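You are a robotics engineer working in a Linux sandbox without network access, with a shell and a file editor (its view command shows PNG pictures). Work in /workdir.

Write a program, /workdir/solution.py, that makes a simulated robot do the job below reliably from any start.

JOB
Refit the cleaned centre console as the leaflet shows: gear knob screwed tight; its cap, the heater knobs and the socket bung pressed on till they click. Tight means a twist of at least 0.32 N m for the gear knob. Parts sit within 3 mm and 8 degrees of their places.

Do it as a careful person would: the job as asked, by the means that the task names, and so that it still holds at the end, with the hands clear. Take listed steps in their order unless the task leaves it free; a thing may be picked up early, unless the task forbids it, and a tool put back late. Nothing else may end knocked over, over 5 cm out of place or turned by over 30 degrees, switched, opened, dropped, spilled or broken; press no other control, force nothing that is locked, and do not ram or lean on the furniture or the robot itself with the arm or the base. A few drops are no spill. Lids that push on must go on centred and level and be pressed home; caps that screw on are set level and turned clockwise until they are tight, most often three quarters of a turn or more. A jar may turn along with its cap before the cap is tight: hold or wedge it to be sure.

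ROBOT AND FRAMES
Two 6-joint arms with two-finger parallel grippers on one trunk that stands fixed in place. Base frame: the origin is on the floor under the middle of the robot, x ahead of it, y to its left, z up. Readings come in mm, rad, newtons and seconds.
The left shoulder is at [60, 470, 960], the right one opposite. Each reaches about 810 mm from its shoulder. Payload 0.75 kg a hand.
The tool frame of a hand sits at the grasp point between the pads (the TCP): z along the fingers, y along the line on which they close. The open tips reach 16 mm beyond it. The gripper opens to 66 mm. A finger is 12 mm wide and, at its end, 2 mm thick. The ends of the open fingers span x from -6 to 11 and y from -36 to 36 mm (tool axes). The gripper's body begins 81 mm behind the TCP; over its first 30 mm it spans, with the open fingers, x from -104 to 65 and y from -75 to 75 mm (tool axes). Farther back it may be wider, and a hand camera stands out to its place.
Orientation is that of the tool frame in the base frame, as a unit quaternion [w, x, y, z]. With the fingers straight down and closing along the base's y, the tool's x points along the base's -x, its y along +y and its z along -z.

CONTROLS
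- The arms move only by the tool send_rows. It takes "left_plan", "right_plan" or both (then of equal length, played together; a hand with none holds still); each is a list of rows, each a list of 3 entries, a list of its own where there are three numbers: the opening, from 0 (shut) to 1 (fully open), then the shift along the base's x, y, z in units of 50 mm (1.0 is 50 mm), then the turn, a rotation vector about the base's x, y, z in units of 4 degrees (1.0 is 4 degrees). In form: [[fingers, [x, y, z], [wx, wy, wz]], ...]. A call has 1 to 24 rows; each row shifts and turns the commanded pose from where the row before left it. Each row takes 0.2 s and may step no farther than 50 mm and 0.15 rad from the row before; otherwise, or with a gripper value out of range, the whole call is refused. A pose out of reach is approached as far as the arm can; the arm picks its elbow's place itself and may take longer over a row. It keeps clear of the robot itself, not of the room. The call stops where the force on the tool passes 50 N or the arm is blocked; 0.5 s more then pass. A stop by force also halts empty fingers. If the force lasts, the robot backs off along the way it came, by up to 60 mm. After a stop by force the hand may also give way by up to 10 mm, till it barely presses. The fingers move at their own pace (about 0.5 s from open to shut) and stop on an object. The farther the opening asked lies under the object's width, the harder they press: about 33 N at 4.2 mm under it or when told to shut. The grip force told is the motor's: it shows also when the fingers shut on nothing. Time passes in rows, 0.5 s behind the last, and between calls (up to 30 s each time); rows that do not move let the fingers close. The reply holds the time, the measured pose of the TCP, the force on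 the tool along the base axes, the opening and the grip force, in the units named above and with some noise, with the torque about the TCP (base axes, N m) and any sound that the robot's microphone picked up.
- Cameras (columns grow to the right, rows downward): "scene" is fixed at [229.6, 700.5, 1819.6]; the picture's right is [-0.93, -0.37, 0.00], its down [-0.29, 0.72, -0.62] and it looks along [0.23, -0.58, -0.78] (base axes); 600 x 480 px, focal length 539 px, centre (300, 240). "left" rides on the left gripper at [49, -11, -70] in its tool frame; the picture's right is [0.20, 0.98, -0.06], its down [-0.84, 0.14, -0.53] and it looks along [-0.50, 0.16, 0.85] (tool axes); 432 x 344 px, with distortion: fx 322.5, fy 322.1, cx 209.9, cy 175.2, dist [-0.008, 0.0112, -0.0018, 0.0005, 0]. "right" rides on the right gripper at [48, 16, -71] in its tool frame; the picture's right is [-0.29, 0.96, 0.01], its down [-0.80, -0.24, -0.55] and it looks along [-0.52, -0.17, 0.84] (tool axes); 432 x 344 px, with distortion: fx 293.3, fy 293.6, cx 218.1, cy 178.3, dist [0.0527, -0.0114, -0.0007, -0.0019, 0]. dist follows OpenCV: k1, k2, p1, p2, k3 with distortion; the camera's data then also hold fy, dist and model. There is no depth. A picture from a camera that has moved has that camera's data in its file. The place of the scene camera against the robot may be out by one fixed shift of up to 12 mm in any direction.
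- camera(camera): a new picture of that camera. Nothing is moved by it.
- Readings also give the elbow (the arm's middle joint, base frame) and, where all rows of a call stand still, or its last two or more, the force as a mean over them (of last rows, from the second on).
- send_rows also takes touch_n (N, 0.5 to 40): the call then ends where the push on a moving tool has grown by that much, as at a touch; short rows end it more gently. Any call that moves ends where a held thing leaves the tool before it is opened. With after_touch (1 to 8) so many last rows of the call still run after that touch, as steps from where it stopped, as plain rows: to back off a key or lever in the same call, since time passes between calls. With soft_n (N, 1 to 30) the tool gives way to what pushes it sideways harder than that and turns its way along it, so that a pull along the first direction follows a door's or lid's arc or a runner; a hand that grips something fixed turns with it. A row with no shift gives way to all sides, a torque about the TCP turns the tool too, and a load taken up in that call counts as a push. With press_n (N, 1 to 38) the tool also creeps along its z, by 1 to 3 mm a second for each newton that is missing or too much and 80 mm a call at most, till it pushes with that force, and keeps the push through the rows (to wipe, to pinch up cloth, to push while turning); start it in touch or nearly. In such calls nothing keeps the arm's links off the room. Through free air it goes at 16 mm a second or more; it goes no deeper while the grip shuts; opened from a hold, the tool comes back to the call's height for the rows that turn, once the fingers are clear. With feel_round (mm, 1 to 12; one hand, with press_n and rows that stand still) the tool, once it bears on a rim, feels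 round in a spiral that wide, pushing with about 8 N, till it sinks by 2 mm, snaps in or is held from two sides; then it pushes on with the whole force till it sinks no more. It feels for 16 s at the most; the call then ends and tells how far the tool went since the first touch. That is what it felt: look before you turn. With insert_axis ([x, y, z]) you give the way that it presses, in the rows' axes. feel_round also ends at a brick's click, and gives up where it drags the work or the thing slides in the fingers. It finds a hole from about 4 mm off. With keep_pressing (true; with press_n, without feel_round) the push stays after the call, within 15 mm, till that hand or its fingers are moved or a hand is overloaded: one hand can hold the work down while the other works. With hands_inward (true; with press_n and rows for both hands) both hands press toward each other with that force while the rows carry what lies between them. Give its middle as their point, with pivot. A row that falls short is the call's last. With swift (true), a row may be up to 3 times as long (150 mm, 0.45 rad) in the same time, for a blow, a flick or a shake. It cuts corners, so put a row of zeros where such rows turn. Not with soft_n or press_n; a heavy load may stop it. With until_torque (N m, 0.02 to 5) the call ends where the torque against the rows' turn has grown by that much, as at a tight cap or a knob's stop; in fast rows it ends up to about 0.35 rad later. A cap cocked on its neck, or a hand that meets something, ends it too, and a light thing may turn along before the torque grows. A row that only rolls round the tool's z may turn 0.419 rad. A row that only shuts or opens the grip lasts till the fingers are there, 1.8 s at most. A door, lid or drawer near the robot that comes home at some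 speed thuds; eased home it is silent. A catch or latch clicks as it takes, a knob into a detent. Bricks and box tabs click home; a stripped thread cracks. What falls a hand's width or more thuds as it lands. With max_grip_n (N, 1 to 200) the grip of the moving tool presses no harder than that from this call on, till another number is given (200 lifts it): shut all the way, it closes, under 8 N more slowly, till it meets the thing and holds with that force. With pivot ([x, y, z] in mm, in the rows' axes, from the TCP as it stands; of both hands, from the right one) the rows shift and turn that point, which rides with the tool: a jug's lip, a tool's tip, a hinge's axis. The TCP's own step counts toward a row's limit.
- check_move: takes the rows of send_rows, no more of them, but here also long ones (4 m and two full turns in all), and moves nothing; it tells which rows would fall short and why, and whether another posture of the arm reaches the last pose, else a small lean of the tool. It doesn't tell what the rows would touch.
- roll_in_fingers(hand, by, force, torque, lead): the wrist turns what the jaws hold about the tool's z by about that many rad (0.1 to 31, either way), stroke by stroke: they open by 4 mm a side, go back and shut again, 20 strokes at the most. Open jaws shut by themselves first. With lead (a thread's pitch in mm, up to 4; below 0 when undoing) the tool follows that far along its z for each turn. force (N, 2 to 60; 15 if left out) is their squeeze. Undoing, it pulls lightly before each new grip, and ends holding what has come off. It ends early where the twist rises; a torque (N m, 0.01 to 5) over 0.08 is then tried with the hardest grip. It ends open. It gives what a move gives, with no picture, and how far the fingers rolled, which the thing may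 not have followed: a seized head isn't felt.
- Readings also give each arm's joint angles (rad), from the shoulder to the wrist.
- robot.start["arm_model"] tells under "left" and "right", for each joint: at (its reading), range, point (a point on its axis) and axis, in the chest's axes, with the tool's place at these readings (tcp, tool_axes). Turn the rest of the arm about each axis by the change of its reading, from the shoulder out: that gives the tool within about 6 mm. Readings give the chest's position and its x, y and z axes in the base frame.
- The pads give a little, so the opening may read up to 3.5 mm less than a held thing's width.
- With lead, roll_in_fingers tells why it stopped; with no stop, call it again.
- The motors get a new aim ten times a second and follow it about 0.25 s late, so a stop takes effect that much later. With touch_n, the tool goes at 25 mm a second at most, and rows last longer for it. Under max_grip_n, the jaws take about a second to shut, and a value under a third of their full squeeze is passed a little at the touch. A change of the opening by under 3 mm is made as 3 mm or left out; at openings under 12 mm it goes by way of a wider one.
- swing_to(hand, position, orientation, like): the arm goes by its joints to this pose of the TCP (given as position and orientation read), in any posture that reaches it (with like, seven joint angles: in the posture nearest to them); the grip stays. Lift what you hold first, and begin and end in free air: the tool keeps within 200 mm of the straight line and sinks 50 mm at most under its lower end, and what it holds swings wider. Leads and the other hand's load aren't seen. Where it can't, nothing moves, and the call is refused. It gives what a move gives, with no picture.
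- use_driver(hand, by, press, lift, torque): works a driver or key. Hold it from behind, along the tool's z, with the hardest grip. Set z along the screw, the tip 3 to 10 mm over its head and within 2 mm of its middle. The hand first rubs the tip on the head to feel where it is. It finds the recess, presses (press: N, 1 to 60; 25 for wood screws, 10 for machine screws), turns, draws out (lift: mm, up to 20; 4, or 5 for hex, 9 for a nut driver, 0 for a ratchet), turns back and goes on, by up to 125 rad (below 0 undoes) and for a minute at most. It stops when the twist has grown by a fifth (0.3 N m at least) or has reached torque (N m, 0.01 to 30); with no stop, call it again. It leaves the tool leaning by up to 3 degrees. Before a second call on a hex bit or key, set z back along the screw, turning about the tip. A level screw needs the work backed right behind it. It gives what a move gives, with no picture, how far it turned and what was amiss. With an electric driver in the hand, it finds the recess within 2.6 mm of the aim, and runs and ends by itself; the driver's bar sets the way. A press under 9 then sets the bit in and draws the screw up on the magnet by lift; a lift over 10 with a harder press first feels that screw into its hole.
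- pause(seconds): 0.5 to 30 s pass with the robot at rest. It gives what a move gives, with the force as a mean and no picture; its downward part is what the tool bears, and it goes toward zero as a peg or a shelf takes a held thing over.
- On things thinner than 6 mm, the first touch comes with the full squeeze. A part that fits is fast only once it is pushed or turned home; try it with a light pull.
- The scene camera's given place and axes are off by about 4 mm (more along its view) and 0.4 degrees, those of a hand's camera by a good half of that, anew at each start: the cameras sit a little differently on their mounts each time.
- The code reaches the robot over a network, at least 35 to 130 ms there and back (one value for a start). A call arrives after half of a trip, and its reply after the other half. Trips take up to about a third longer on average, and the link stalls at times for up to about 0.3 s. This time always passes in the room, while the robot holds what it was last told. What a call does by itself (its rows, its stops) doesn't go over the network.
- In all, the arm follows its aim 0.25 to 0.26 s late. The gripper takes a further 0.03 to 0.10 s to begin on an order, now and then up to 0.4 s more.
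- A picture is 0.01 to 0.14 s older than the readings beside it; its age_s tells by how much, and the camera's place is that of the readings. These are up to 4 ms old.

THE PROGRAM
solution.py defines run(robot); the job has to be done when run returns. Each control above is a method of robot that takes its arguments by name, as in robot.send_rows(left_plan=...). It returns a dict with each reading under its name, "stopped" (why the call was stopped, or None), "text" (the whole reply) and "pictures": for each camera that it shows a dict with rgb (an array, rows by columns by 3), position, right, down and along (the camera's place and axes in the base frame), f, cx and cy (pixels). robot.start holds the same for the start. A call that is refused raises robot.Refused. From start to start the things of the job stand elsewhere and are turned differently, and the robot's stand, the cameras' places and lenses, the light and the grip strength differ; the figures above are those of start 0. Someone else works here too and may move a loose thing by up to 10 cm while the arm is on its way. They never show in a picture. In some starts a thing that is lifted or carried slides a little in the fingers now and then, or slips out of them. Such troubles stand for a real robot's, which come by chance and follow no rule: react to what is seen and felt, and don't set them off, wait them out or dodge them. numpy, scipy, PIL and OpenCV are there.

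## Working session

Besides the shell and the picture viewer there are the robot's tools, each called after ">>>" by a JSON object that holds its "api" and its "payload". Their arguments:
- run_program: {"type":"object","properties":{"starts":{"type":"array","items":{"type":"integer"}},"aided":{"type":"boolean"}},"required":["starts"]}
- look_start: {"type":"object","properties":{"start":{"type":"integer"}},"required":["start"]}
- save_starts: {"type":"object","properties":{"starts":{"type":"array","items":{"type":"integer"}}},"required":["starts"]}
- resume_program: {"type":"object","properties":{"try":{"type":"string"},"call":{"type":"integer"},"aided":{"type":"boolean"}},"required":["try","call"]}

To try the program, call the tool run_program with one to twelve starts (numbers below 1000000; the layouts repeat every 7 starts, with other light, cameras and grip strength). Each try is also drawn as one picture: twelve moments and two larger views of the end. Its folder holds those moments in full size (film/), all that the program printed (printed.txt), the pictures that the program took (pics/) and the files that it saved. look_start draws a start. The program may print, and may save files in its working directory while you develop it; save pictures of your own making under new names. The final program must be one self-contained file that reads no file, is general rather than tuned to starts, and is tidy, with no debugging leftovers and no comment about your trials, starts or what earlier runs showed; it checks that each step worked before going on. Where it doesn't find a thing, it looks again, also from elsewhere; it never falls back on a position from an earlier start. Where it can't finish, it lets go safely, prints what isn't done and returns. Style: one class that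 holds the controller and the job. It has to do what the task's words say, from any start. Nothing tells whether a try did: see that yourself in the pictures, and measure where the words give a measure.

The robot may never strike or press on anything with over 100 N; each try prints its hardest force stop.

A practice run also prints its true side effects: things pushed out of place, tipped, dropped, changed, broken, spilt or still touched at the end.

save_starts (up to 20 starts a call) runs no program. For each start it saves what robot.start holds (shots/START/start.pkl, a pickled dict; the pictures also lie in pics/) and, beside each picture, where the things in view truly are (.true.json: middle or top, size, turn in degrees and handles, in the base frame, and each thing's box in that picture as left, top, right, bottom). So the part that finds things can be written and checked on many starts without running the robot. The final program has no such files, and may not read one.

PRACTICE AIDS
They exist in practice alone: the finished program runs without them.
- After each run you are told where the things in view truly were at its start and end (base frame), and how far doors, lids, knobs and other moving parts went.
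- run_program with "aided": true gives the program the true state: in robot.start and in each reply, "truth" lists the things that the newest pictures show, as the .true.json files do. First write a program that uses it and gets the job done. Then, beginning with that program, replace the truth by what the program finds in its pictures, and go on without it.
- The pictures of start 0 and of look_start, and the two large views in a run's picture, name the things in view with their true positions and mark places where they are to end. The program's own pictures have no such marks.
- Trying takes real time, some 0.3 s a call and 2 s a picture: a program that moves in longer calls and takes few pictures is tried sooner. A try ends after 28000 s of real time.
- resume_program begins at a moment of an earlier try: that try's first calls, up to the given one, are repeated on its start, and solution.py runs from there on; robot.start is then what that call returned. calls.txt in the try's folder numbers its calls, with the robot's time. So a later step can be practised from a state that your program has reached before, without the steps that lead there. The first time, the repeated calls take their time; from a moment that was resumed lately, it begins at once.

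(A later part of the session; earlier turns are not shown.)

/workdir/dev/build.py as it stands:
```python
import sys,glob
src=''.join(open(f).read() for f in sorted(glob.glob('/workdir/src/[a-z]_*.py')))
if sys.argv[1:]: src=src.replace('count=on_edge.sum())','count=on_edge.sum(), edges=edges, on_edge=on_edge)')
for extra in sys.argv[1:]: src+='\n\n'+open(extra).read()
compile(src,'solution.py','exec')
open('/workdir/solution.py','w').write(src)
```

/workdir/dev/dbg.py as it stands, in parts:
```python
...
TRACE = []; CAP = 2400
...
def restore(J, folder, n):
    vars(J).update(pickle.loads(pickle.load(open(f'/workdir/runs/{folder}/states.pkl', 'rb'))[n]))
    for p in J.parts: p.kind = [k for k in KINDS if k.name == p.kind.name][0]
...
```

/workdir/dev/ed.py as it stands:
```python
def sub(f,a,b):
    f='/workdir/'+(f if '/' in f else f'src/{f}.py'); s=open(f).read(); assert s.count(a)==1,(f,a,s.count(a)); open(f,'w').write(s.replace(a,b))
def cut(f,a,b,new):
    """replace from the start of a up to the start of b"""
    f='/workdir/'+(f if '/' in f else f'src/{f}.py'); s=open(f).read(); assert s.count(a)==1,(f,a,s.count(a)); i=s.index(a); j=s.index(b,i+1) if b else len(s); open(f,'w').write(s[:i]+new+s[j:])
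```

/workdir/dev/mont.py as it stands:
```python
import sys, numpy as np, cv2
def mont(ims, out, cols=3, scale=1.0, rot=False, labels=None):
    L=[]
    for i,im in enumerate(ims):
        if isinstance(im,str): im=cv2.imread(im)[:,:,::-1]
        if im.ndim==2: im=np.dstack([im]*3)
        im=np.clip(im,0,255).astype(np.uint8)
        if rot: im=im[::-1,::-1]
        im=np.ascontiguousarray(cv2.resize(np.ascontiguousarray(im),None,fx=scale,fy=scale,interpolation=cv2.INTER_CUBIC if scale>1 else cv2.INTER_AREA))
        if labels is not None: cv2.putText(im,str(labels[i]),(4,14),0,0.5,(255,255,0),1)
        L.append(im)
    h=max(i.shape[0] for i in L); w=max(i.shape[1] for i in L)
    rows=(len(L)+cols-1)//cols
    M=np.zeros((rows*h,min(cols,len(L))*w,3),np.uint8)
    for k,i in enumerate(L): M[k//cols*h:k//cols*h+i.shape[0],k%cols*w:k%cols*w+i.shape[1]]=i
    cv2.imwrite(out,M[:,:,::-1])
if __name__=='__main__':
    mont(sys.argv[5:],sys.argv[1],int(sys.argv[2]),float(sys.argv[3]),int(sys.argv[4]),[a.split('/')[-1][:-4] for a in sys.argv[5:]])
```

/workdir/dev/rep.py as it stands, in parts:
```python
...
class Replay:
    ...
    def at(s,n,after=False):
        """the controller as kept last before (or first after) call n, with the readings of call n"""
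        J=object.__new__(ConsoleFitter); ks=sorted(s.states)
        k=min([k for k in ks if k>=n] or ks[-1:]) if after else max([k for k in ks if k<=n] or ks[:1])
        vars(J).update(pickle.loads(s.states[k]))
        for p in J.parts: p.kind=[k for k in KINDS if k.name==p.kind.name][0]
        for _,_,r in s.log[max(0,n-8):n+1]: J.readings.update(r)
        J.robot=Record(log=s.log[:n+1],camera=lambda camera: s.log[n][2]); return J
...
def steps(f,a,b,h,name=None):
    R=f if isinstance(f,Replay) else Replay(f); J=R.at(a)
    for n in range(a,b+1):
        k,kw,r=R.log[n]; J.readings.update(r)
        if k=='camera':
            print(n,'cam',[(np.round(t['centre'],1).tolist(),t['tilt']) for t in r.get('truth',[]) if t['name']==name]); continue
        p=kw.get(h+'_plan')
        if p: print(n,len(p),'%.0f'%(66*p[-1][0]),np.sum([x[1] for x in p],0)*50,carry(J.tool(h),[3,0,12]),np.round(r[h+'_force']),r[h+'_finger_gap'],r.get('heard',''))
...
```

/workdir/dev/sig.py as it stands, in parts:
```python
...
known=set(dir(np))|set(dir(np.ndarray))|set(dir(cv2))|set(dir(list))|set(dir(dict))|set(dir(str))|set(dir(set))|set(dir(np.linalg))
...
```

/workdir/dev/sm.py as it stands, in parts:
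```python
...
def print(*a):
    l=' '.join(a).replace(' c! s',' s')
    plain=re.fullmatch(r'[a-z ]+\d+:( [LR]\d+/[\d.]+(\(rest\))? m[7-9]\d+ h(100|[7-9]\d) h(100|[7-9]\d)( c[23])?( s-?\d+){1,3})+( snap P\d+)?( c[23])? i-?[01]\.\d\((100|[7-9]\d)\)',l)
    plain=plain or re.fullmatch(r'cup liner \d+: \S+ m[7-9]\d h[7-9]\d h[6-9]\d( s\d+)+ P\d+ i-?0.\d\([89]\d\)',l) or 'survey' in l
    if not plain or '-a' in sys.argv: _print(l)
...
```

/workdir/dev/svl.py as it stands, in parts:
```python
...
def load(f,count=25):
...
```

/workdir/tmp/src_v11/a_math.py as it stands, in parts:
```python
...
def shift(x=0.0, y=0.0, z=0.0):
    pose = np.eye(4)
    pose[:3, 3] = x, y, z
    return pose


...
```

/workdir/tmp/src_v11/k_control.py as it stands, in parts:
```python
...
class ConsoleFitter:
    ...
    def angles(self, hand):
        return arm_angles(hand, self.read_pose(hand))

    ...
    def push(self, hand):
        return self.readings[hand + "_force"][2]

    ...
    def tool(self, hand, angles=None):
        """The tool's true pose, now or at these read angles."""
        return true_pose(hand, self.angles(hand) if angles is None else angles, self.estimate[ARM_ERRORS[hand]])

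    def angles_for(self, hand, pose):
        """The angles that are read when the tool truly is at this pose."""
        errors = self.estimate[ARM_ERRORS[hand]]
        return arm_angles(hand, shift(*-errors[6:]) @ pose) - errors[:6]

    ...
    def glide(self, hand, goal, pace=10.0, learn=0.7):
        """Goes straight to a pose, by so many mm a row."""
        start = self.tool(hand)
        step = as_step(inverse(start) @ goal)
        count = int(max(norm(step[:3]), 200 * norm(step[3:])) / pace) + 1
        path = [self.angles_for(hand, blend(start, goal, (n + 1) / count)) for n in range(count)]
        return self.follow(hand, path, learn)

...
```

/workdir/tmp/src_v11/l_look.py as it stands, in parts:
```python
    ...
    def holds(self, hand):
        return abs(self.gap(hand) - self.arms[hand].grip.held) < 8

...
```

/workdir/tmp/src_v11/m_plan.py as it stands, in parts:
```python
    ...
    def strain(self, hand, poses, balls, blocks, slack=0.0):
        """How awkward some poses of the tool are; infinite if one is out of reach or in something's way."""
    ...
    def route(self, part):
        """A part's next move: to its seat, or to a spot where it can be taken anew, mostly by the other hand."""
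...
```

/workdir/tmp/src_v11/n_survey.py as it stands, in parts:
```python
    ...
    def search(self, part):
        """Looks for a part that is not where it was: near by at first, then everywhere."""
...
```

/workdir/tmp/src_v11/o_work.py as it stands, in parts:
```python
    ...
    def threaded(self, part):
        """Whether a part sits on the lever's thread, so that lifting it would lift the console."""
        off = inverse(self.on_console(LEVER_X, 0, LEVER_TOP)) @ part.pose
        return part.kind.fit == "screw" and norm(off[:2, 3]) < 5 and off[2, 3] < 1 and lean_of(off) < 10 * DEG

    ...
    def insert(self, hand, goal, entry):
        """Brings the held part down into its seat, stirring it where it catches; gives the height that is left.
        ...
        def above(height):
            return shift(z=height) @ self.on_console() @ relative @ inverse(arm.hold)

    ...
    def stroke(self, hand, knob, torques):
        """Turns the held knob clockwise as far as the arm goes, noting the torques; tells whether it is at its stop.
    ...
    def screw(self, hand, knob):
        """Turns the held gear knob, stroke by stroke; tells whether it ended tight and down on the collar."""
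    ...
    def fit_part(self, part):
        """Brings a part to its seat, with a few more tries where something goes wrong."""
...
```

```bash
cd /workdir && cat src/n_survey.py; grep -n "def kind\|Kind\|mouth" src/d_things.py | head -30
```

```text
    # ------------------------------------------------------------ finding things

    def viewpoint(self, hand, point, distance, turn=0, lean=-15):
        """A pose from which a hand's camera looks at a point, as steeply as the arm's reach allows."""
        balls, blocks, eye = gripper_balls(FULL_GAP), self.obstacles() + [self.bench(40)], self.mount(hand)[:3, 3]
        for extra, lean in itertools.product((0, 60, 150, 300), range(lean, 46, 3)):
            pose = leaning_tool((0, 0, 0), bearing(hand, point) + turn * DEG, lean * DEG)
            pose[:3, 3] = point - carry(pose, eye + unit([20, 0, 0] - eye) * (distance + extra))
            if self.reaches(hand, pose) and self.room(pose, balls, blocks) > 20:
                return pose
        return None

    def look_at(self, hand, point, distance, **how):
        pose = self.viewpoint(hand, point, distance, **how)
        if pose is not None:
            self.travel(hand, pose)
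        return self.look(hand)

    def overviews(self, first):
        """The given view and then, one by one, views of the bench's middle from both hands."""
        yield first
        for y, (hand, shoulder) in itertools.product((0.4, 0.1), SHOULDERS.items()):
            self.travel(hand, leaning_tool((340, y * shoulder[1], 1070), -np.sign(shoulder[1]) * 1.7 * y, 5 * DEG))
            yield self.look(hand)

    def find_console(self, first):
        """Sets the first estimate of the console's place and of the scale."""
        places = grid(BENCH_MIDDLE + CONSOLE_HEIGHT * UP, (180, 300), 7)
        for view in self.overviews(first):
            for yaw in (-90, 90):
                fits = []
                for size in (0.94, 1.0, 1.06):
                    outline, doubt = scaled(console_outline, size), spread(40, 40, 40, 1, 1, 3)
                    rests = [turn_z((yaw + turn) * DEG) for turn in range(-44, 45, 4)]
                    fits += [(fit_edges(view, outline, inverse(view.pose) @ pose, doubt, (8, 5, 3, 2)), size)
                             for pose in best_places([view], outline, rests, places, 3, 2)]
                fit, size = max(fits, key=lambda item: item[0].count * item[0].support)
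                if fit.support > 0.62 and fit.seen > 0.4:
                    pose, gain = settled(view, view.pose @ fit.pose @ shift(z=-CONSOLE_HEIGHT * size), BENCH_MIDDLE[2])
                    middle = pose[:3, 3] + CONSOLE_HEIGHT * size * gain * UP
                    self.first_estimate[30:] = *middle, yaw_of(pose), size * gain
                    self.estimate = self.first_estimate.copy()
                    return
        raise RuntimeError("the console was not found")

    def calibrate(self, hand):
        """Looks at the console from several postures, which tells how the arm's readings are off."""
        end = min((-1, 1), key=lambda side: norm(self.on_console(100 * side)[:3, 3] - SHOULDERS[hand]))
        count = 0
        for x, distance, turn, lean, gap in ((130, 230, 0, 0, 66), (150, 150, 50, 0, 44), (150, 150, -50, 0, 66),
                                             (90, 230, 0, 25, 34), (110, 200, 25, 10, 66), (110, 200, -25, 10, 66)):
            self.arms[hand].gap = gap
            point = self.on_console(end * x)[:3, 3]
            count += self.sight_console(self.look_at(hand, point, distance if count else 280, turn=turn, lean=lean))
            if count == 4:
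                break
        self.arms[hand].gap = FULL_GAP
        if count < 3:
            raise RuntimeError(f"the {hand} hand's camera could not measure the console")

    def place_scene_camera(self, view):
        """Corrects the scene camera's pose so that it sees the console where the hands measured it."""
        fit = best_fit(view, scaled(console_outline, self.scale), [inverse(view.pose) @ self.on_console()],
                       spread(30, 30, 20, 0.5, 0.5, 0.7), 40)
        if fit.support > 0.6:
            view.pose = self.on_console() @ inverse(fit.pose)

    def find_leaflet(self, first):
        """The leaflet's pose and scale; from then on the hands keep clear of it."""
        places = grid(self.on_console(0, 0, -CONSOLE_HEIGHT)[:3, 3] + [250, 0, 0], (230, 330), 7)
        rests = [turn_z(yaw * DEG) @ LEAFLET_SLOPE for yaw in range(-134, -45, 4)]
        outline, doubt = rigid(LEAFLET_EDGES), spread(30, 30, 30, 1.5, 3, 2)
        for view in self.overviews(first):
            fit = max((fit_edges(view, outline, inverse(view.pose) @ pose, doubt, (8, 6, 4, 2))
                       for pose in best_places([view], outline, rests, places, 3, 4)), key=lambda fit: fit.count)
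            if fit.support > 0.6 and fit.seen > 0.4:
                pose, size = settled(view, view.pose @ fit.pose, self.table)
                for up in range(0, int(LEAFLET_HEIGHT * size), 25):
                    foot = shift(*carry(pose, (0, up, 0))) @ turn_z(yaw_of(pose))
                    self.fixtures.append(block(foot @ shift(y=30), (LEAFLET_HALF * size + 3, 30), foot[2, 3] + 20))
                self.screens.append(carry(pose, LEAFLET_EDGES[:, :3] * size))
                return pose, size
        raise RuntimeError("the leaflet was not found")

    def nearer_hands(self, point):
        return sorted(self.arms, key=lambda hand: norm(point - SHOULDERS[hand]))

    def read_leaflet(self, leaflet, size):
        """The colours that the leaflet's view from above shows in the switch holes."""
        middle = shift(*PLAN_MIDDLE * size)
        point, doubt = (leaflet @ middle)[:3, 3], adjoint(middle) @ spread(15, 15, 15, 2, 2, 2) @ adjoint(middle).T
        faces = size * np.array([oblong(x, y, 0, 2.9, 3.5, 0, 1)[:, :3] for x, y in PLAN_SWITCHES])
        for hand, (distance, turn) in itertools.product(self.nearer_hands(point), ((170, 0), (220, -15), (280, 15))):
            view = self.look_at(hand, point, distance, turn=turn, lean=21)
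            poses = [inverse(view.pose) @ leaflet @ shift(z=depth) for depth in (0, -10, 10, -20, 20)]
            fit = best_fit(view, scaled(rigid(PLAN_EDGES), size), poses, doubt, 60, 4)
            pixels = project(view, carry(fit.pose, faces))
            if fit.support > 0.65 and usable(view, pixels).all():
                return np.median(sample(view.rgb, pixels), axis=1)
        raise RuntimeError("the leaflet could not be read")

    def bench_places(self, pitch):
        """Points of the bench round the console where nothing is known to stand."""
        places = carry(self.on_console(z=-CONSOLE_HEIGHT), grid((0, 40, 0), (560, 300), pitch))
        reach = np.min([norm((places - shoulder)[:, :2], axis=1) for shoulder in SHOULDERS.values()], axis=0)
        room = block_distances(self.obstacles(), places + UP)
        return places[(reach < 790) & (places[:, 0] > TRUNK_HALF[0] + 35) & (room > 8 + pitch / 2)]

    def scan(self, hand, point, distance=300, **how):
        """A look round a point, without the leaflet and, unless a part may lie on it, the console; notes bare bench."""
        view = self.look_at(hand, point, distance, **how)
        view.range = 560
        rim = carry(self.on_console(), RIM_EDGES[:, :3] * self.scale)
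        body = np.vstack([rim, rim - CONSOLE_HEIGHT * self.scale * UP])
        for screen in self.screens + [body] * (not any(part.lost and part.upset for part in self.parts)):
            blot(view, view.free, carry(inverse(view.pose), screen), 2)
        red, green, blue = np.moveaxis(view.soft / self.grey(hand), 2, 0)
        places, bare = self.bench_places(10), (green > 0.5) & (green > 0.88 * np.maximum(red, blue))
        self.ground = np.unique(np.vstack([self.ground, places[margins(view, places, [bare])[0] > 10]]), axis=0)
        return view

    def rate(self, views, kind, pose):
        """A thing of some kind near a pose: where exactly it stands, its colour and how well it fits the views."""
        outline, fallen = part_outline(kind, self.scale), toppled(pose)
        doubt = doubt_of(kind, spread(4, 4, 1.5, 0.3, 0.3, 8) + fallen * ASKEW)
        starts = [pose @ turn_z(turn * DEG) for turn in ([0] if kind.round else (0, -5, 5))]
        starts += scatter(pose, doubt, 12 * fallen)
        radius, count = (12, 2) if fallen else (6, 1)
        thing, fits = Record(kind=kind, pose=pose, colour=np.zeros(3), score=0), []
        for view in views:
            poses = [inverse(view.pose) @ start for start in starts]
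            if usable(view, project(view, poses[0][:3, 3])) and norm(poses[0][:3, 3]) < view.range:
                fits.append((view, best_fit(view, outline, poses, doubt, radius, count, reaches=(4, 2))))
        weights = np.array([fit.seen * (fit.seen > 0.5) * (300 / norm(fit.pose[:3, 3])) ** 2 for _, fit in fits])
        supports = weights * [fit.support for _, fit in fits]
        if supports.any():
            view, fit = fits[supports.argmax()]
            thing.pose = merged(view.pose @ fit.pose, fits) if fallen else upright(view.pose @ fit.pose)
            thing.score = supports.sum() / (weights.sum() + 0.08) - ODD * fallen
            colours = [self.colour(view, kind, fit.pose) for view, fit in fits]
            thing.colour = np.average(colours, axis=0, weights=supports)
        return thing

    def candidates(self, views, kind, places, count, upset):
        """The likeliest things of one kind among some places; upset ones may lie any way up."""
        flat = [0] if kind.round else np.arange(-82.5, 90, 15)
        fallen = [(ON_HEAD, flat)] + [(kind.side, range(first, first + 40, 10)) for first in range(0, 360, 40)]
        for tilt, turns in [(ON_FOOT, flat)] + fallen * upset:
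            rests = [turn_z(yaw_of(self.on_console()) + turn * DEG) @ self.lying(kind, tilt) for turn in turns]
            width, number = (3, 3) if tilt else (2, count)
            for pose in best_places(views, part_outline(kind, self.scale), rests, places, width, number):
                yield from (self.rate(views, kind, pose @ turn) for turn in kind.lookalikes)

    def cocked(self, views, part):
        """The likeliest things among the ways in which a part may sit askew in its seat."""
        kind, seat = part.kind, self.on_console(*part.seat)
        places = np.vstack([carry(seat, grid(share * kind.entry * UP, (12, 12), 3)) for share in (0.3, 0.6, 0.9)])
        for tilt, first in itertools.product((30, 50, 70), range(-45, 315, 90)):
            rests = [turn_z(yaw_of(seat) + turn * DEG) @ self.lying(kind, tilt * DEG, spin * DEG)
                     for turn in range(first, first + 90, 15) for spin in range(0, 1 if kind.round else 180, 45)]
            yield self.rate(views, kind, *best_places(views, part_outline(kind, self.scale), rests, places, 3, 1))

    def share(self, parts, things):
        """Pairs of a part and a thing that may be it, each at a spot of its own, such that they match best in all."""
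        things, spots = sorted(things, key=lambda thing: -thing.score), {}
        for thing in things:
            spots.setdefault(next(n for n, other in enumerate(things) if self.overlap(thing, other)), []).append(thing)
        nothing = Record(score=0)
        choices = [[next((thing for thing in spot if self.may_be(part, thing)), nothing) for spot in spots.values()]
                   for part in parts]
        gains = np.array([[max(thing.score - POSSIBLE, 0) for thing in row] for row in choices])
        pairs = zip(*linear_sum_assignment(-gains))
        return [(parts[row], choices[row][column]) for row, column in pairs if gains[row, column]]

    def identify(self, views):
        """Finds lost parts in some views, with a closer look at those in doubt."""
        bench, lost, things = self.bench_places(3.5), [part for part in self.parts if part.lost], []
        deck = np.vstack([carry(self.on_console(z=z), grid((0, 0, 0), CONSOLE_HALF * self.scale, 4)) for z in (0, 12)])
        deck, depth = deck[block_distances(self.obstacles(), deck + 6 * UP) > 5], depth_inside(self.ground, bench)
        for kind in KINDS:
            upset = [part.upset for part in lost if part.kind is kind]
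            places = np.vstack([bench[depth > -80], deck]) if any(upset) else bench[depth > -5]
            places = places[busy(views, places + kind.height * UP, kind.half.max() + 6)] if upset else []
            if len(places):
                things += self.candidates(views, kind, places, 2 * len(upset) + 5, any(upset))
        for part in lost:
            if part.upset and norm((part.pose - self.on_console(*part.seat))[:2, 3]) < 25:
                things += self.cocked(views, part)
        checked = []
        while doubtful := [one for _, one in self.share(lost, things) if one.score < SURE and id(one) not in checked]:
            point = doubtful[0].pose[:3, 3]
            views = views + [self.scan(self.nearer_hands(point)[0], point, 200)]
            for thing in [thing for thing in things if self.overlap(thing, doubtful[0])]:
                vars(thing).update(vars(self.rate(views, thing.kind, thing.pose)))
                checked.append(id(thing))
        for part, thing in self.share(lost, [thing for thing in things if thing.score > LIKELY]):
            part.pose, part.lost = nearer_twin(thing.pose, part.pose), False
            part.colour = thing.colour if part.colour is None else part.colour

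    def search_bench(self):
        """Looks over the whole bench round the console, then again from other sides, till no part is missing."""
        for turn in (0, 30, -30):
            views = []
            for hand in self.arms:
                unseen = np.array([place for place in self.bench_places(35) if self.nearer_hands(place)[0] == hand])
                while len(unseen):
                    distances = norm(unseen[:, None] - unseen, axis=2)
                    best = np.maximum(120 - distances, 0).sum(1).argmax()
                    views.append(self.scan(hand, unseen[best], turn=turn))
                    unseen = unseen[(margins(views[-1], unseen + 15 * UP, [True])[0] < 15) & (distances[best] > 60)]
            self.identify(views)
            if not any(part.lost for part in self.parts):
                return

    def search(self, part):
        """Looks for a part that is not where it was: near by at first, then everywhere."""
        point, views = np.array([*part.pose[:2, 3], self.table]), []
        hand = self.nearer_hands(point)[0]
        for offsets in ([(0, 0)], [(0, 70), (70, 0), (0, -70), (-70, 0)]):
            views += [self.scan(hand, point + (x, y, 0)) for x, y in offsets]
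            self.identify(views)
            if not part.lost:
                return
        part.upset = True
        self.search_bench()
        if part.lost:
            raise RuntimeError(f"the {part.name} was not found")

    def survey(self):
        """Calibrates the arms, finds all parts and reads where the switches go."""
        for hand in self.arms:
            self.park(hand)
        overview = make_view(self.robot.camera(camera="scene")["pictures"]["scene"])
        self.find_console(overview)
        for hand in self.arms:
            self.calibrate(hand)
        self.place_scene_camera(overview)
        wanted = self.read_leaflet(*self.find_leaflet(overview))
        self.parts = [Record(name=kind.name, kind=kind, seat=seat, pose=self.on_console(), colour=None, lost=True,
                             upset=False, fitted=False) for step in STEPS for kind, *seat in step]
        self.search_bench()
        switches = self.parts[:len(wanted)]
        if any(switch.lost for switch in switches):
            raise RuntimeError("not all switches were found")
        found = [switch.colour for switch in switches]
        for name, hole, index in zip(COLOUR_NAMES, colour_order(wanted), colour_order(found)):
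            self.parts[hole] = switches[index]
            switches[index].name, switches[index].seat[:2] = name + " switch", SWITCH_HOLES[hole]
23:def make_kind(name, solids, widths, tips, flats=(), sunk=0.0, entry=None, mouth=0.0, fit="loose", bite=4.0,
29:    console; mouth: how far it is over the lever by then; fit: loose, click or screw; bite: how far behind the tips
37:                  mouth=mouth, fit=fit, bite=bite, hollow=hollow, side=side * DEG, half=half, round=half[0] == half[1],
70:    widths=(25.6,), tips=42, flats=range(15, 360, 30), sunk=6, entry=LEVER_TOP + 6 - 34, mouth=34)
```

```bash
cd /workdir && cat src/d_things.py
```

```text
# ---------------------------------------------------------------- the console and its parts
# Sizes are nominal; one common scale is measured at run time. A part's frame is at the middle of its
# foot. The console's is at the middle of its top face, with x from the heater end to the cup end.

DARK, BROWN, MID, LIGHT = 0.1, 0.3, 0.5, 0.8
CONSOLE_HALF = np.array([200.0, 80.0])
CONSOLE_HEIGHT = 45.0
LEVER_X, LEVER_TOP = -35.0, 72.8
THREAD_START, THREAD_END = 68.6, 58.0
HEATER_X, SPINDLE_Y, SPINDLE_TOP = -168.0, 50.0, 11.0
SWITCH_HOLES = [(x, y) for x in (-112.0, 42.0) for y in (42.0, 0.0, -42.0)]
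CUP_HOLES = [(105.0, 38.0), (105.0, -38.0)]
COIN_X = 170.0
CHAMFER = 1.25
SNUG, TIGHT, AMPLE = 0.36, 0.55, 0.75  # torques as read, which include about 0.2 N m of the wrist's friction
FIRM_PRESS, HARD_PRESS = 38, 44
POSSIBLE, LIKELY, SURE = 0.48, 0.6, 0.75  # shares of an outline that lie on edges
ON_FOOT, ON_HEAD = 0, 180 * DEG
ASKEW, ODD = spread(0, 0, 4, 11, 11, 0), 0.07  # a toppled part's pose is more in doubt, and must fit that much better
COLOUR_NAMES = ("white", "red", "orange", "yellow", "green", "blue")


def make_kind(name, solids, widths, tips, flats=(), sunk=0.0, entry=None, mouth=0.0, fit="loose", bite=4.0,
              hollow=False, side=88):
    """A kind of part.

    widths: where it is held, across x and y; tips: height of the fingertips; flats: the headings (degrees) at which
    the fingers meet flat faces; sunk: how much of it its seat hides; entry: how far above its seat it first meets the
    console; mouth: how far it is over the lever by then; fit: loose, click or screw; bite: how far behind the tips
    the fingers bear on it; hollow: it would squash in a grip, so the fingers spread inside it; side: its tilt (degrees)
    when it lies on its side.
    """
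    half = np.max([solid.core + solid.corners[:, 0].max() for solid in solids], axis=0)
    crown = solids[-1]
    top = crown.corners[:, 1].argmax()
    return Record(name=name, solids=solids, widths=widths, tips=tips, flats=flats, sunk=sunk, entry=entry or sunk,
                  mouth=mouth, fit=fit, bite=bite, hollow=hollow, side=side * DEG, half=half, round=half[0] == half[1],
                  height=crown.corners[top, 1], shade=crown.shade[top],
                  face=swept(crown, crown.corners[[top]] - [2, 0])[0],
                  lookalikes=[np.eye(4)] + [turn_z(90 * DEG)] * bool(1 < half.max() / half.min() < 1.5),
                  skin=np.vstack([swept(solid, solid.corners)[:, ::2].reshape(-1, 3) for solid in solids]))


SWITCH = make_kind("switch", [
    make_solid(10.9, 12.9, (0, CHAMFER, DARK), (0.1, CHAMFER, DARK), (0.1, 14.3, DARK), (0, 14.5, DARK)),
    make_solid(9, 11, (0, 14.5, MID), (1.6, 14.5, MID), (2, 15.2, MID), (2, 24.1, MID), (1.73, 25.1, MID),
               (1, 25.83, MID), (0.05, 26.1, MID), (0, 26.1, MID))],
    widths=(22, 26), tips=16, flats=range(0, 360, 90), sunk=14)
BUNG = make_kind("socket bung", [
    make_solid(0, 0, (0, 0, MID), (9.1, 0, MID), (10, 0.9, MID), (10, 15.1, DARK), (12.3, 15.1, DARK),
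               (12.3, 27.7, DARK), (10, 30, DARK), (7.6, 30, MID), (4.9, 30, DARK), (0, 30, DARK))],
    widths=(24,), tips=18, sunk=15.4, fit="click")
HEATER_KNOB = make_kind("heater knob", [
    make_solid(0, 0, (0, 0, DARK), (15.6, 0, DARK), (16.8, 1.2, DARK), (17.1, 14.6, LIGHT), (17.1, 18.2, DARK),
               (14.7, 20, DARK), (0, 20, DARK))],
    widths=(34,), tips=5, entry=SPINDLE_TOP, fit="click")
COIN_HOLDER = make_kind("coin holder", [
    make_solid(11.9, 44.7, (0, 0, BROWN), (2.6, 0, BROWN), (5, 5.2, BROWN), (5, 27.4, BROWN), (4.3, 27.6, BROWN),
               (2.4, 27.6, BROWN), (2.4, 4.2, BROWN), (2, 3.4, BROWN), (1.2, 3, BROWN), (0, 3, BROWN))],
    widths=(34, 100), tips=18, flats=range(0, 360, 90), sunk=16)
CUP_LINER = make_kind("cup liner", [
    make_solid(0, 0, (0, 0, DARK), (27.4, 0, DARK), (29, 1.6, DARK), (29, 44.2, LIGHT), (29, 47.3, DARK),
               (27.8, 47.4, DARK), (26.1, 47.4, DARK), (26.1, 7.4, DARK), (25.6, 6.4, DARK), (24.6, 5.9, DARK),
               (0, 5.9, DARK))],
    widths=(52,), tips=37, sunk=36, bite=10, hollow=True)
GAITER = make_kind("gaiter", [
    make_solid(39, 35, (0, 0, MID), (2.7, 0, MID), (2.7, 8.4, LIGHT), (0, 8.4, LIGHT), count=30),
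    make_solid(0, 0, (0, 8.4, DARK), (34.8, 8.4, DARK), (29.2, 18.5, DARK), (20.5, 32, DARK), (12.8, 40.5, DARK),
               (12.8, 54, DARK), (5.6, 54, DARK), (5.6, 10, DARK), (0, 10, DARK))],
    widths=(25.6,), tips=42, flats=range(15, 360, 30), sunk=6, entry=LEVER_TOP + 6 - 34, mouth=34)
COLLAR = make_kind("collar", [
    make_solid(0, 0, (5.3, 0, MID), (13.9, 0, MID), (15, 1.1, MID), (15, 9.5, LIGHT), (5.3, 9.5, DARK),
               (5.3, 0, DARK))],
    widths=(30,), tips=1.5, entry=LEVER_TOP - 48)
GEAR_KNOB = make_kind("gear knob", [
    make_solid(0, 0, (0, 0, DARK), (12.4, 0, DARK), (12.8, 0.4, DARK), (12.8, 8.6, DARK), (19.6, 18.3, DARK),
               (21.9, 25.5, DARK), (22, 35.7, DARK), (20.7, 39.3, DARK), (16.1, 46, DARK), (11.3, 46, DARK),
               (11.3, 39.3, DARK), (0, 39.3, DARK))],
    widths=(44,), tips=16, entry=LEVER_TOP - THREAD_START, fit="screw", bite=13, side=72)
KNOB_CAP = make_kind("knob cap", [
    make_solid(0, 0, (0, 0, DARK), (8, 0, DARK), (10, 2, DARK), (10, 5.5, MID), (15, 5.5, MID), (15.5, 6, MID),
               (15.5, 13.4, LIGHT), (14.1, 15, LIGHT), (8, 15.1, LIGHT), (0, 15.1, LIGHT))],
    widths=(31,), tips=7.3, sunk=6, fit="click")
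KINDS = (SWITCH, BUNG, HEATER_KNOB, COIN_HOLDER, CUP_LINER, GAITER, COLLAR, GEAR_KNOB, KNOB_CAP)

# The leaflet's steps in their order, each with its parts and their seats on the console.
STEPS = ([(SWITCH, x, y, -SWITCH.sunk) for x, y in SWITCH_HOLES[:3]],
         [(SWITCH, x, y, -SWITCH.sunk) for x, y in SWITCH_HOLES[3:]],
         [(BUNG, HEATER_X, 0, -BUNG.sunk)] + [(HEATER_KNOB, HEATER_X, y, 0) for y in (SPINDLE_Y, -SPINDLE_Y)],
         [(CUP_LINER, x, y, -CUP_LINER.sunk) for x, y in CUP_HOLES] + [(COIN_HOLDER, COIN_X, 0, -COIN_HOLDER.sunk)],
         [(GAITER, LEVER_X, 0, -GAITER.sunk)],
         [(COLLAR, LEVER_X, 0, GAITER.height - GAITER.sunk)],
         [(GEAR_KNOB, LEVER_X, 0, THREAD_END)],
         [(KNOB_CAP, LEVER_X, 0, THREAD_END + GEAR_KNOB.height - KNOB_CAP.sunk)])

HOLE_EDGES = np.vstack([circle(HEATER_X, 0, 0, 10.3, 24, bright=-1),
                        oblong(COIN_X, 0, 0, 17.75, 50.65, 1.5, 4, bright=-1),
                        oblong(LEVER_X, 0, 0, 43.1, 39.1, 1.5, 4, bright=-1, weight=0.5)]
                       + [oblong(x, y, 0, 11.55, 13.55, 1.5, 3, bright=-1) for x, y in SWITCH_HOLES]
                       + [circle(x, y, 0, 29.35, 48, bright=-1) for x, y in CUP_HOLES])
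RIM_EDGES = oblong(0, 0, 0, *CONSOLE_HALF, 14, 5, weight=0.5)
DOT_EDGES = np.vstack([circle(HEATER_X + 21 * np.cos(angle), y + 21 * np.sin(angle), 0.2, 1.2, 4, weight=0.7)
                       for y in (-SPINDLE_Y, SPINDLE_Y) for angle in np.linspace(-25, 205, 8) * DEG])


def console_outline(eye):
    """The edges of the empty console that show from the eye."""
    holes, rim = HOLE_EDGES.copy(), RIM_EDGES.copy()
    near_side = slant(holes, eye)[:, None] > 1
    holes[:, :3] += CHAMFER * np.where(near_side, outward(holes), -UP)
    rim[:, 6] = slant(rim, eye) > 0.1
    rows = [holes, rim, DOT_EDGES, rod_sides(LEVER_X, 0, 10, 70, 5, eye, weight=0.5)]
    for y in (-SPINDLE_Y, SPINDLE_Y):
        rows += [rod_sides(HEATER_X, y, 3, 10, 3.2, eye, weight=0.5),
                 circle(HEATER_X, y, SPINDLE_TOP, 2.8, 10, bright=1, weight=0.5)]
    return np.vstack(rows)


def rigid(edges):
    return lambda eye: edges


def doubt_of(kind, covariance):
    """The covariance of a part's pose; the yaw of a round one cannot be seen and is left alone."""
    keep = np.array([1, 1, 1, 1, 1, not kind.round])
    return covariance * np.outer(keep, keep)


def scaled(outline, scale):
    return lambda eye: outline(eye / scale) * [scale, scale, scale, 1, 1, 1, 1, 1]


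def part_outline(kind, scale, seated=False):
    def outline(eye):
        edges = solids_outline(kind.solids, eye)
        return edges[edges[:, 2] > kind.sunk + 0.4] if seated else edges
    return scaled(outline, scale)


# The leaflet is a board on a stand. Its frame is at the middle of its lower edge, with y up the sheet.
LEAFLET_HALF, LEAFLET_HEIGHT = 216.5, 311.0
LEAFLET_SLOPE = as_pose([0, 0, 0, 60 * DEG, 0, 0])
PLAN_MIDDLE, PLAN_SCALE = np.array([126.8, 43.6]), 0.36
PLAN_SWITCHES = PLAN_MIDDLE + PLAN_SCALE * np.array(SWITCH_HOLES)
PLAN_RIM = oblong(*PLAN_MIDDLE, 0, *PLAN_SCALE * CONSOLE_HALF, 5, 4, bright=-1)
PLAN_EDGES = np.vstack([PLAN_RIM] + [oblong(x, y, 0, 3.9, 4.6, 1, bright=1, weight=0.5) for x, y in PLAN_SWITCHES])
LEAFLET_EDGES = np.vstack([PLAN_RIM,
                           oblong(0, LEAFLET_HEIGHT / 2, 0, LEAFLET_HALF, LEAFLET_HEIGHT / 2, 0, 14, bright=1),
                           polygon([(-103, 42), (32, 10), (42, 59), (-94, 85)], 5, bright=-1),
                           polygon([(-208, 217), (-119, 198), (-113, 229), (-202, 246)], 5, bright=-1)])
```

```bash
cd /workdir && python - <<'E'
import sys; sys.path.insert(0,'dev')
from ed import sub
sub('o_work','''        if self.threaded(part):
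            return self.screw(hand, part)
''','''        if self.threaded(part) and self.start_thread(hand, part):
            return self.screw(hand, part)
''')
sub('o_work','''            left = self.insert(hand, above(0), entry)
            if left <''','''            left = self.insert(hand, above(0), entry)
            if entry and kind.fit == "screw":
                if self.start_thread(hand, part):
                    return self.screw(hand, part)
                left = entry
            if left <''')
sub('o_work','''        if kind.fit == "screw":
            return self.screw(hand, part)
        if left > move''','''        if left > move''')
sub('o_work','''    def regrip(self, hand, knob, middle):''','''    def start_thread(self, hand, knob):
        """Gives the knob its first turn on the lever; tells whether it then withstands a light pull."""
        self.stroke(hand, knob, [0.0])
        start = self.tool(hand)
        self.glide(hand, shift(z=12) @ start, learn=0)
        return self.holds(hand) and self.tool(hand)[2, 3] < start[2, 3] + 3

    def regrip(self, hand, knob, middle):''')
sub('e_arm','''JOINT_PLAY = ''','''SHOULDER_END = 1.22  # its command can go no farther, which limits how hard an outstretched arm can press
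JOINT_PLAY = ''')
sub('k_control','''(0, 0, force))
        return self.send''','''(0, 0, force))
        angles[1] = min(angles[1], SHOULDER_END)
        return self.send''')
sub('m_plan','''        best, height = Record(cost=limit, hand=None), entry and entry + kind.mouth * self.scale
''','''        best, height = Record(cost=limit, hand=None), entry and entry + kind.mouth * self.scale
        pressed = entry > 0 and kind.fit == "click"
''')
sub('m_plan','''(entry > 0) * (12 * lean ** 4 * (kind.fit == "click") + 3 * short)''','''3 * short * (entry > 0) + 12 * lean ** 4 * pressed''')
sub('m_plan','''                leaving[n] = self.strain(hand, way_out, balls, blocks)
''','''                leaving[n] = self.strain(hand, way_out, balls, blocks)
                leaving[n] += pressed and 60 * max(self.angles_for(hand, last)[1] + 0.11 - SHOULDER_END, 0)
''')
sub('l_look','''        """Whether a thing that was seen suits a part and is not another one whose place is known."""
        others = [other for other in self.parts
                  if other is not part and not other.lost and (other.kind is part.kind or not other.fitted)]
''','''        """Whether a thing that was seen suits a part and is not another one whose place is known."""
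        others = [other for other in self.parts if other is not part and not other.lost
                  and (not other.fitted or other.kind is part.kind or other.kind.hollow and part.kind.round)]
''')
E
ls tmp/*.py | tr '\n' ' '; cat > tmp/r153.py <<'E'
def main(J, robot):
    restore(J, '049_start153', 815); J.readings.update(robot.start)
    J.survey = lambda: None
    done = J.fit_part
    for p in J.parts:
        if not p.fitted: J.fit_part(p)
E
sed -i '/J.survey/d;/done = /d' tmp/r153.py; python dev/build.py && python dev/sig.py && python dev/build.py dev/dbg.py tmp/r153.py; sed -n 812,820p runs/049_start153/calls.txt | cut -c1-150
```

```text
tmp/a.py tmp/a1.py tmp/a10.py tmp/a120.py tmp/a2.py tmp/a3.py tmp/a4.py tmp/a5.py tmp/a6.py tmp/a61.py tmp/a62.py tmp/a62b.py tmp/a7.py tmp/a8.py tmp/a9.py tmp/a90.py tmp/a92.py tmp/a93.py tmp/a94.py tmp/a95.py tmp/a96.py tmp/a97.py tmp/a98.py tmp/b.py tmp/bias.py tmp/cal.py tmp/cal2.py tmp/cal3.py tmp/cap.py tmp/cap1.py tmp/cap2.py tmp/cases.py tmp/coin.py tmp/coin_eval.py tmp/coin_opt.py tmp/col.py tmp/cons.py tmp/cr.py tmp/depth.py tmp/det.py tmp/dr.py tmp/e.py tmp/e1.py tmp/e2.py tmp/e3.py tmp/e4.py tmp/e5.py tmp/err.py tmp/err2.py tmp/fc.py tmp/find.py tmp/fing.py tmp/fitp.py tmp/grab.py tmp/hold_eval.py tmp/id.py tmp/insp.py tmp/kn1.py tmp/lay.py tmp/leaf.py tmp/leash.py tmp/leash2.py tmp/lifts.py tmp/lin.py tmp/m92.py tmp/mprobe.py tmp/ms1.py tmp/ms2.py tmp/oor.py tmp/opt.py tmp/parts.py tmp/parts2.py tmp/plan.py tmp/prof.py tmp/r39.py tmp/rt.py tmp/sag.py tmp/servo.py tmp/shove.py tmp/show.py tmp/shp.py tmp/sv.py tmp/sw.py tmp/t.py tmp/t26.py tmp/t32.py tmp/t34.py tmp/tq.py tmp/wrap.py 870 calls checked
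['Refused', 'as_matrix', 'as_rotvec', 'cache', 'default_rng', 'equations', 'from_matrix', 'from_quat', 'multivariate_normal', 'product', 'send_rows']
812 978.8 s send_rows
813 980.4 s send_rows
814 981.7 s send_rows
815 981.8 s camera
816 987.4 s send_rows
817 988.6 s send_rows
818 993.4 s send_rows
819 993.4 s camera
820 994.6 s send_rows
```

>>> {"api": "resume_program", "payload": {"try": "049_start153", "call": 815, "aided": true}}

```text
start 153: the program ran to its end; ended at 1486 s after 390 calls; force stops 0; side effects: none; picture: runs/050_start153/film.png
truly, at the start (base frame, mm): centre console middle [533.0, -30.0, 785.0], turned -69.0 degrees; red switch middle [468.0, 206.0, 742.0], turned -73.0 degrees; blue switch middle [380.0, 196.0, 742.0], turned -72.0 degrees; green switch middle [403.0, 279.0, 742.0], turned -90.0 degrees; orange switch middle [320.0, 217.0, 742.0], turned -73.0 degrees; white switch middle [280.0, 336.0, 742.0], turned -113.0 degrees; yellow switch middle [332.0, 343.0, 742.0], turned -44.0 degrees; cup liner middle [410.0, -238.0, 753.0], turned -56.0 degrees; cup liner middle [479.0, -333.0, 753.0], turned -49.0 degrees; coin holder middle [572.0, -411.0, 743.0], turned -46.0 degrees; gear gaiter middle [572.0, -288.0, 755.0], turned -58.0 degrees; gaiter collar middle [668.0, 382.0, 735.0], turned -70.0 degrees; gear knob middle [675.0, -252.0, 752.0], turned -99.0 degrees; knob cap middle [744.0, -391.0, 737.0], turned -107.0 degrees; heater knob middle [523.0, 309.0, 740.0], turned -83.0 degrees; heater knob middle [570.0, 346.0, 740.0], turned -102.0 degrees
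truly, at the end (base frame, mm): centre console middle [537.0, -32.0, 785.0], turned -68.0 degrees; red switch middle [462.0, 50.0, 771.0], turned -68.0 degrees; blue switch middle [498.0, 65.0, 771.0], turned -68.0 degrees; green switch middle [535.0, 79.0, 771.0], turned -68.0 degrees; orange switch middle [516.0, -83.0, 771.0], turned -68.0 degrees; white switch middle [552.0, -68.0, 771.0], turned -68.0 degrees; yellow switch middle [588.0, -54.0, 771.0], turned -68.0 degrees; cup liner middle [541.0, -136.0, 761.0], turned -55.0 degrees; cup liner middle [607.0, -110.0, 761.0], turned -109.0 degrees; coin holder middle [597.0, -179.0, 770.0], turned -68.0 degrees; gear gaiter middle [525.0, -2.0, 792.0], turned -68.0 degrees; gaiter collar middle [525.0, -2.0, 822.0], turned -70.0 degrees; gear knob middle [525.0, -2.0, 848.0], turned 69.0 degrees; knob cap middle [525.0, -2.0, 871.0], turned -62.0 degrees; heater knob middle [522.0, 130.0, 782.0], turned -98.0 degrees; heater knob middle [435.0, 95.0, 782.0], turned -115.0 degrees
real 924s
```

```bash
cd /workdir && head -22 runs/050_start153/trace.txt | cut -c1-200; python - <<'E'
import sys; sys.path.insert(0,'dev')
from rep import *
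R=Replay('050_start153')
steps(R,17,45,'right','gear knob')
E
python - <<'E'
import sys; sys.path.insert(0,'/workdir/dev')
from rep import *
for f,n in (('049_start150',618),('049_start157',621),('049_start157',580),('049_start149',448),('049_start149',1085)):
    R=Replay(f); J=R.at(n); p=next(p for p in J.parts if not p.fitted); m=J.route(p); print(f,p.name,S.TRACE[-1])
E
```

```text
PART gear knob 0 clock 981.8
  route 0 right lean 28 cost 1.6 entry 3.9 [531.6   1.1 836.8] 0.1s
    measure 4 True [-2.8  0.4  1.7 -0.1 -0.1 -0. ] 0.86 0.87 0.87 seen 1.00 TRUE-est [1.2 0.6 1.2] tilt 0
    creep 14 True 9 1.0 [ 0.3 -0.3  0.1]
    hold 17 True [ 1.6  0.1  1.5 -0.4 -0.2  0. ] 0.22 0.85 0.85 seen 0.81 gap 39.4/40.0 TRUE-est [0.5 1.  0.5] tilt 0
    hold 20 True [-0.1 -0.  -0.2  0.2 -0.3 -0. ] 0.92 0.91 0.91 seen 0.81 gap 39.1/40.0 TRUE-est [ 1.3  0.9 -0.8] tilt 1
    console 20 True [0.1 0.8 0. ] sup 0.89 n 148 
    creep 26 True 5 1.1 [ 0.4 -0.6  0. ]
    sink 30 4 left 4.5 [1.6 1.8] [11. 13.  4.]
    insert 34 left 3.8
    turn 36 -30 [ 0.2 -1.5 68.1] [-12. -14.   3.] [15, 17] 39.1
  screw 37
    turn 38 -5 [ 0.8 -4.2 67.9] [4. 3. 8.] [13] 39.1
    measure 42 True [-0.2 -0.  -0.3 -0.1 -0.   0. ] 0.75 0.74 0.74 seen 1.00 TRUE-est [3.8 2.9 0.6] tilt 0
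    creep 43 True 1 1.1 [0.4 0.1 0. ]
    turn 51 -100 [ 0.7 -4.1 67.7] [ -8. -14.   6.] [16, 13, 11, 7, 17, 16, 15] 39.1
    measure 55 True [-0.3  0.  -0.6 -0.1 -0.   0. ] 0.73 0.73 0.73 seen 1.00 TRUE-est [3.9 2.7 0.2] tilt 0
    creep 60 True 5 -1.4 [0.4 0.7 0. ]
    turn 68 -100 [ 0.8 -3.9 66.7] [ -8. -14.   7.] [16, 16, 6, 12, 14, 13, 12] 38.6
    measure 72 True [-0.5  0.2 -0.4 -0.1 -0.  -0. ] 0.73 0.73 0.73 seen 1.00 TRUE-est [3.9 2.6 0.9] tilt 0
    creep 74 True 2 0.8 [0.4 0.6 0. ]
    turn 82 -100 [ 0.7 -3.4 65.5] [ -7. -14.   6.] [15, 11, 8, 12, 16, 2, 19] 38.6
17 cam [([675.0, -252.0, 770.0], 0)]
18 17 0 [-153.88  253.89  100.17] [534.48   6.54 886.5 ] [4. 5. 2.] 39.1 
19 2 0 [ 5.22 -4.12  5.33] [533.19   6.14 874.63] [15. 17. -1.] 39.1 
20 cam [([529.0, 2.0, 873.0], 1)]
21 1 0 [ 0.67 -1.92 -2.44] [534.29   4.27 872.91] [ 7.  9. -2.] 39.1 
22 1 0 [-0.51 -0.16 -5.35] [534.95   4.32 870.37] [13. 14. -1.] 39.1 
23 1 0 [-0.97 -0.2  -4.03] [533.6    1.31 862.73] [16. 17. -2.] 39.1 
24 1 0 [-0.11  1.65  0.72] [533.27   2.68 863.02] [ 7.  8. -2.] 39.1 
25 1 0 [0.1  0.77 0.41] [532.91   2.32 863.06] [-4. -2. -4.] 39.1 
26 1 0 [0.33 0.95 0.6 ] [533.83   3.32 865.6 ] [ 1.  2. -3.] 39.1 
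27 1 0 [-0.22  0.29 -3.45] [534.8    5.47 864.93] [12. 14. -0.] 39.1 
28 1 0 [-0.72 -0.87 -4.23] [534.43   5.24 862.72] [13. 15. -0.] 39.1 
29 1 0 [-0.54 -0.77 -4.1 ] [534.53   5.34 862.72] [ 2.  2. -0.] 39.1 
30 1 0 [-0.59 -0.82 -4.14] [534.77   5.34 862.69] [11. 13.  4.] 39.1 
31 9 0 [0. 0. 0.] [534.53   3.87 862.69] [5. 7. 2.] 39.1 
32 9 0 [ 0. -0.  0.] [533.56   2.71 861.51] [-6. -6.  0.] 39.1 
33 9 0 [0. 0. 0.] [533.67   3.99 861.55] [7. 6. 2.] 39.1 
34 9 0 [-0.  0. -0.] [532.87   5.07 861.98] [6. 8. 2.] 39.1 
35 3 0 [ -5.25   2.61 -13.51] [532.73   2.68 857.33] [-10. -13.   4.] 39.1 
36 3 0 [-0.02  0.6   1.22] [533.37   1.61 857.58] [-12. -14.   3.] 39.1 
37 2 0 [ 2.77  2.61 40.28] [531.5   -0.22 857.63] [  3.   3. -11.] 39.1 
38 2 0 [ -7.04  -8.03 -49.93] [531.41  -0.16 857.45] [4. 3. 8.] 39.1 
39 1 0 [ 2.8   3.38 14.24] [531.62  -0.22 857.53] [10. 12.  6.] 39.1 
40 3 66 [0. 0. 0.] [530.86  -0.77 856.74] [3. 4. 2.] 66.1 
41 18 66 [ 5.47 -6.7  -4.47] [528.55   3.31 858.72] [-17. -11.   1.] 66.1 
42 cam [([526.0, -2.0, 857.0], 0)]
43 1 66 [-1.12  0.78 -0.85] [527.03   4.7  858.3 ] [-17. -12.   0.] 66.1 
44 3 0 [0. 0. 0.] [527.01   5.   858.45] [1. 0. 3.] 39.1 
45 3 0 [-6.73  0.35  0.03] [528.2    4.76 858.27] [12.  8.  2.] 39.1 
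049_start150 heater knob   route 618 left lean 4 cost 0.9 entry 0.0 [420.    40.   735.07] 2.1s
049_start157 heater knob   route 621 left lean 0 cost 0.8 entry 0.0 [390.    40.   734.51] 2.0s
049_start157 socket bung   route 580 left lean 32 cost 4.0 entry 14.6 [539.89 -22.42 762.22] 0.8s
049_start149 heater knob   route 448 left lean 24 cost 3.0 entry 11.6 [627.98 115.8  789.22] 0.1s
049_start149 knob cap   route 1085 right lean 32 cost 5.4 entry 6.3 [580.86 -26.8  893.98] 0.8s
```

```bash
cd /workdir && cat tmp/lifts.py; cat > tmp/kn2.py <<'E'
import sys,glob,pickle,re,numpy as np
out=[]
for b in sys.argv[1:]:
    for d in sorted(glob.glob('/workdir/runs/%s_*'%b)):
        T=open(d+'/trace.txt').read().split('PART gear knob')
        if len(T)<2: continue
        L=pickle.load(open(d+'/log.pkl','rb'))
        n=int(re.search(r'hold (\d+)',T[1])[1]); r=L[n-1][2]; r0=L[n-2][2]
        out.append((round(r['right_force'][2],1),round(r['right_position'][2]-r0['right_position'][2])))
print(sorted(out))
E
python tmp/kn2.py 043 044 047 049
```

```text
import pickle,glob,numpy as np
v=[]
for f in sorted(glob.glob('runs/031_*')+glob.glob('runs/029_*')):
    L=pickle.load(open(f+'/log.pkl','rb'))
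    for n in range(2,len(L)-1):
        if L[n+1][0]=='camera' and L[n][0]=='send_rows' and L[n-1][0]=='send_rows':
            h=L[n+1][1]['camera']; p=L[n-1][1].get(h+'_plan'); q=L[n][1].get(h+'_plan')
            if p and q and len(p)==3 and not np.any([x[1] for x in p]) and sum(x[1][2] for x in q)*50>15 and len(q)<6:
                v.append((L[n][2][h+'_force'][2], L[n][2][h+'_position'][2]-L[n-1][2][h+'_position'][2],f[5:],n))
v.sort(); print(len(v)); print([(a,round(b,1),c,d) for a,b,c,d in v[:8]]); v.sort(key=lambda x:x[1]); print([(a,round(b,1),c,d) for a,b,c,d in v[:8]])
[(-9.2, 9), (-9.1, 12), (-8.9, 8), (-8.8, 12), (-8.5, 11), (-8.5, 13), (-8.4, 13), (-8.3, 16), (-8.2, 10), (-8.2, 14), (-8.1, 10), (-8.1, 14), (-8.0, 11), (-8.0, 12), (-8.0, 13), (-8.0, 14), (-7.9, 7), (-7.9, 8), (-7.9, 13), (-7.8, 14), (-7.7, 14), (-7.6, 12), (-7.5, 10), (-7.5, 13), (-7.4, 11), (-7.3, 16), (-7.1, 16), (-7.1, 16), (-7.1, 17), (-6.8, 18), (-6.7, 15), (-6.7, 15), (-6.6, 16), (-6.6, 17), (-6.5, 14), (-6.5, 15), (-6.5, 17), (-6.5, 17), (-6.3, 19), (-6.1, 16), (-6.1, 17), (-6.0, 16), (-5.8, 16), (-5.7, 14), (-5.7, 17), (-5.6, 17)]
```

```bash
cd /workdir && python - <<'E'
import sys; sys.path.insert(0,'dev')
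from ed import sub
sub('o_work','''        self.glide(hand, shift(z=12) @ start, learn=0)
        return self.holds(hand) and self.tool(hand)[2, 3] < start[2, 3] + 3
''','''        for height in range(8, 25, 4):
            self.glide(hand, shift(z=height) @ start, pace=30, learn=0)
            if self.tool(hand)[2, 3] > start[2, 3] + 3:
                return False
            if self.push(hand) < -10:
                break
        return self.holds(hand)
''')
E
python dev/build.py && python dev/sig.py && python dev/build.py dev/dbg.py; du -sh runs; ls runs | head -3
```

```text
871 calls checked
['Refused', 'as_matrix', 'as_rotvec', 'cache', 'default_rng', 'equations', 'from_matrix', 'from_quat', 'multivariate_normal', 'product', 'send_rows']
44G	runs
002_start1
003_start0
004_start0
```

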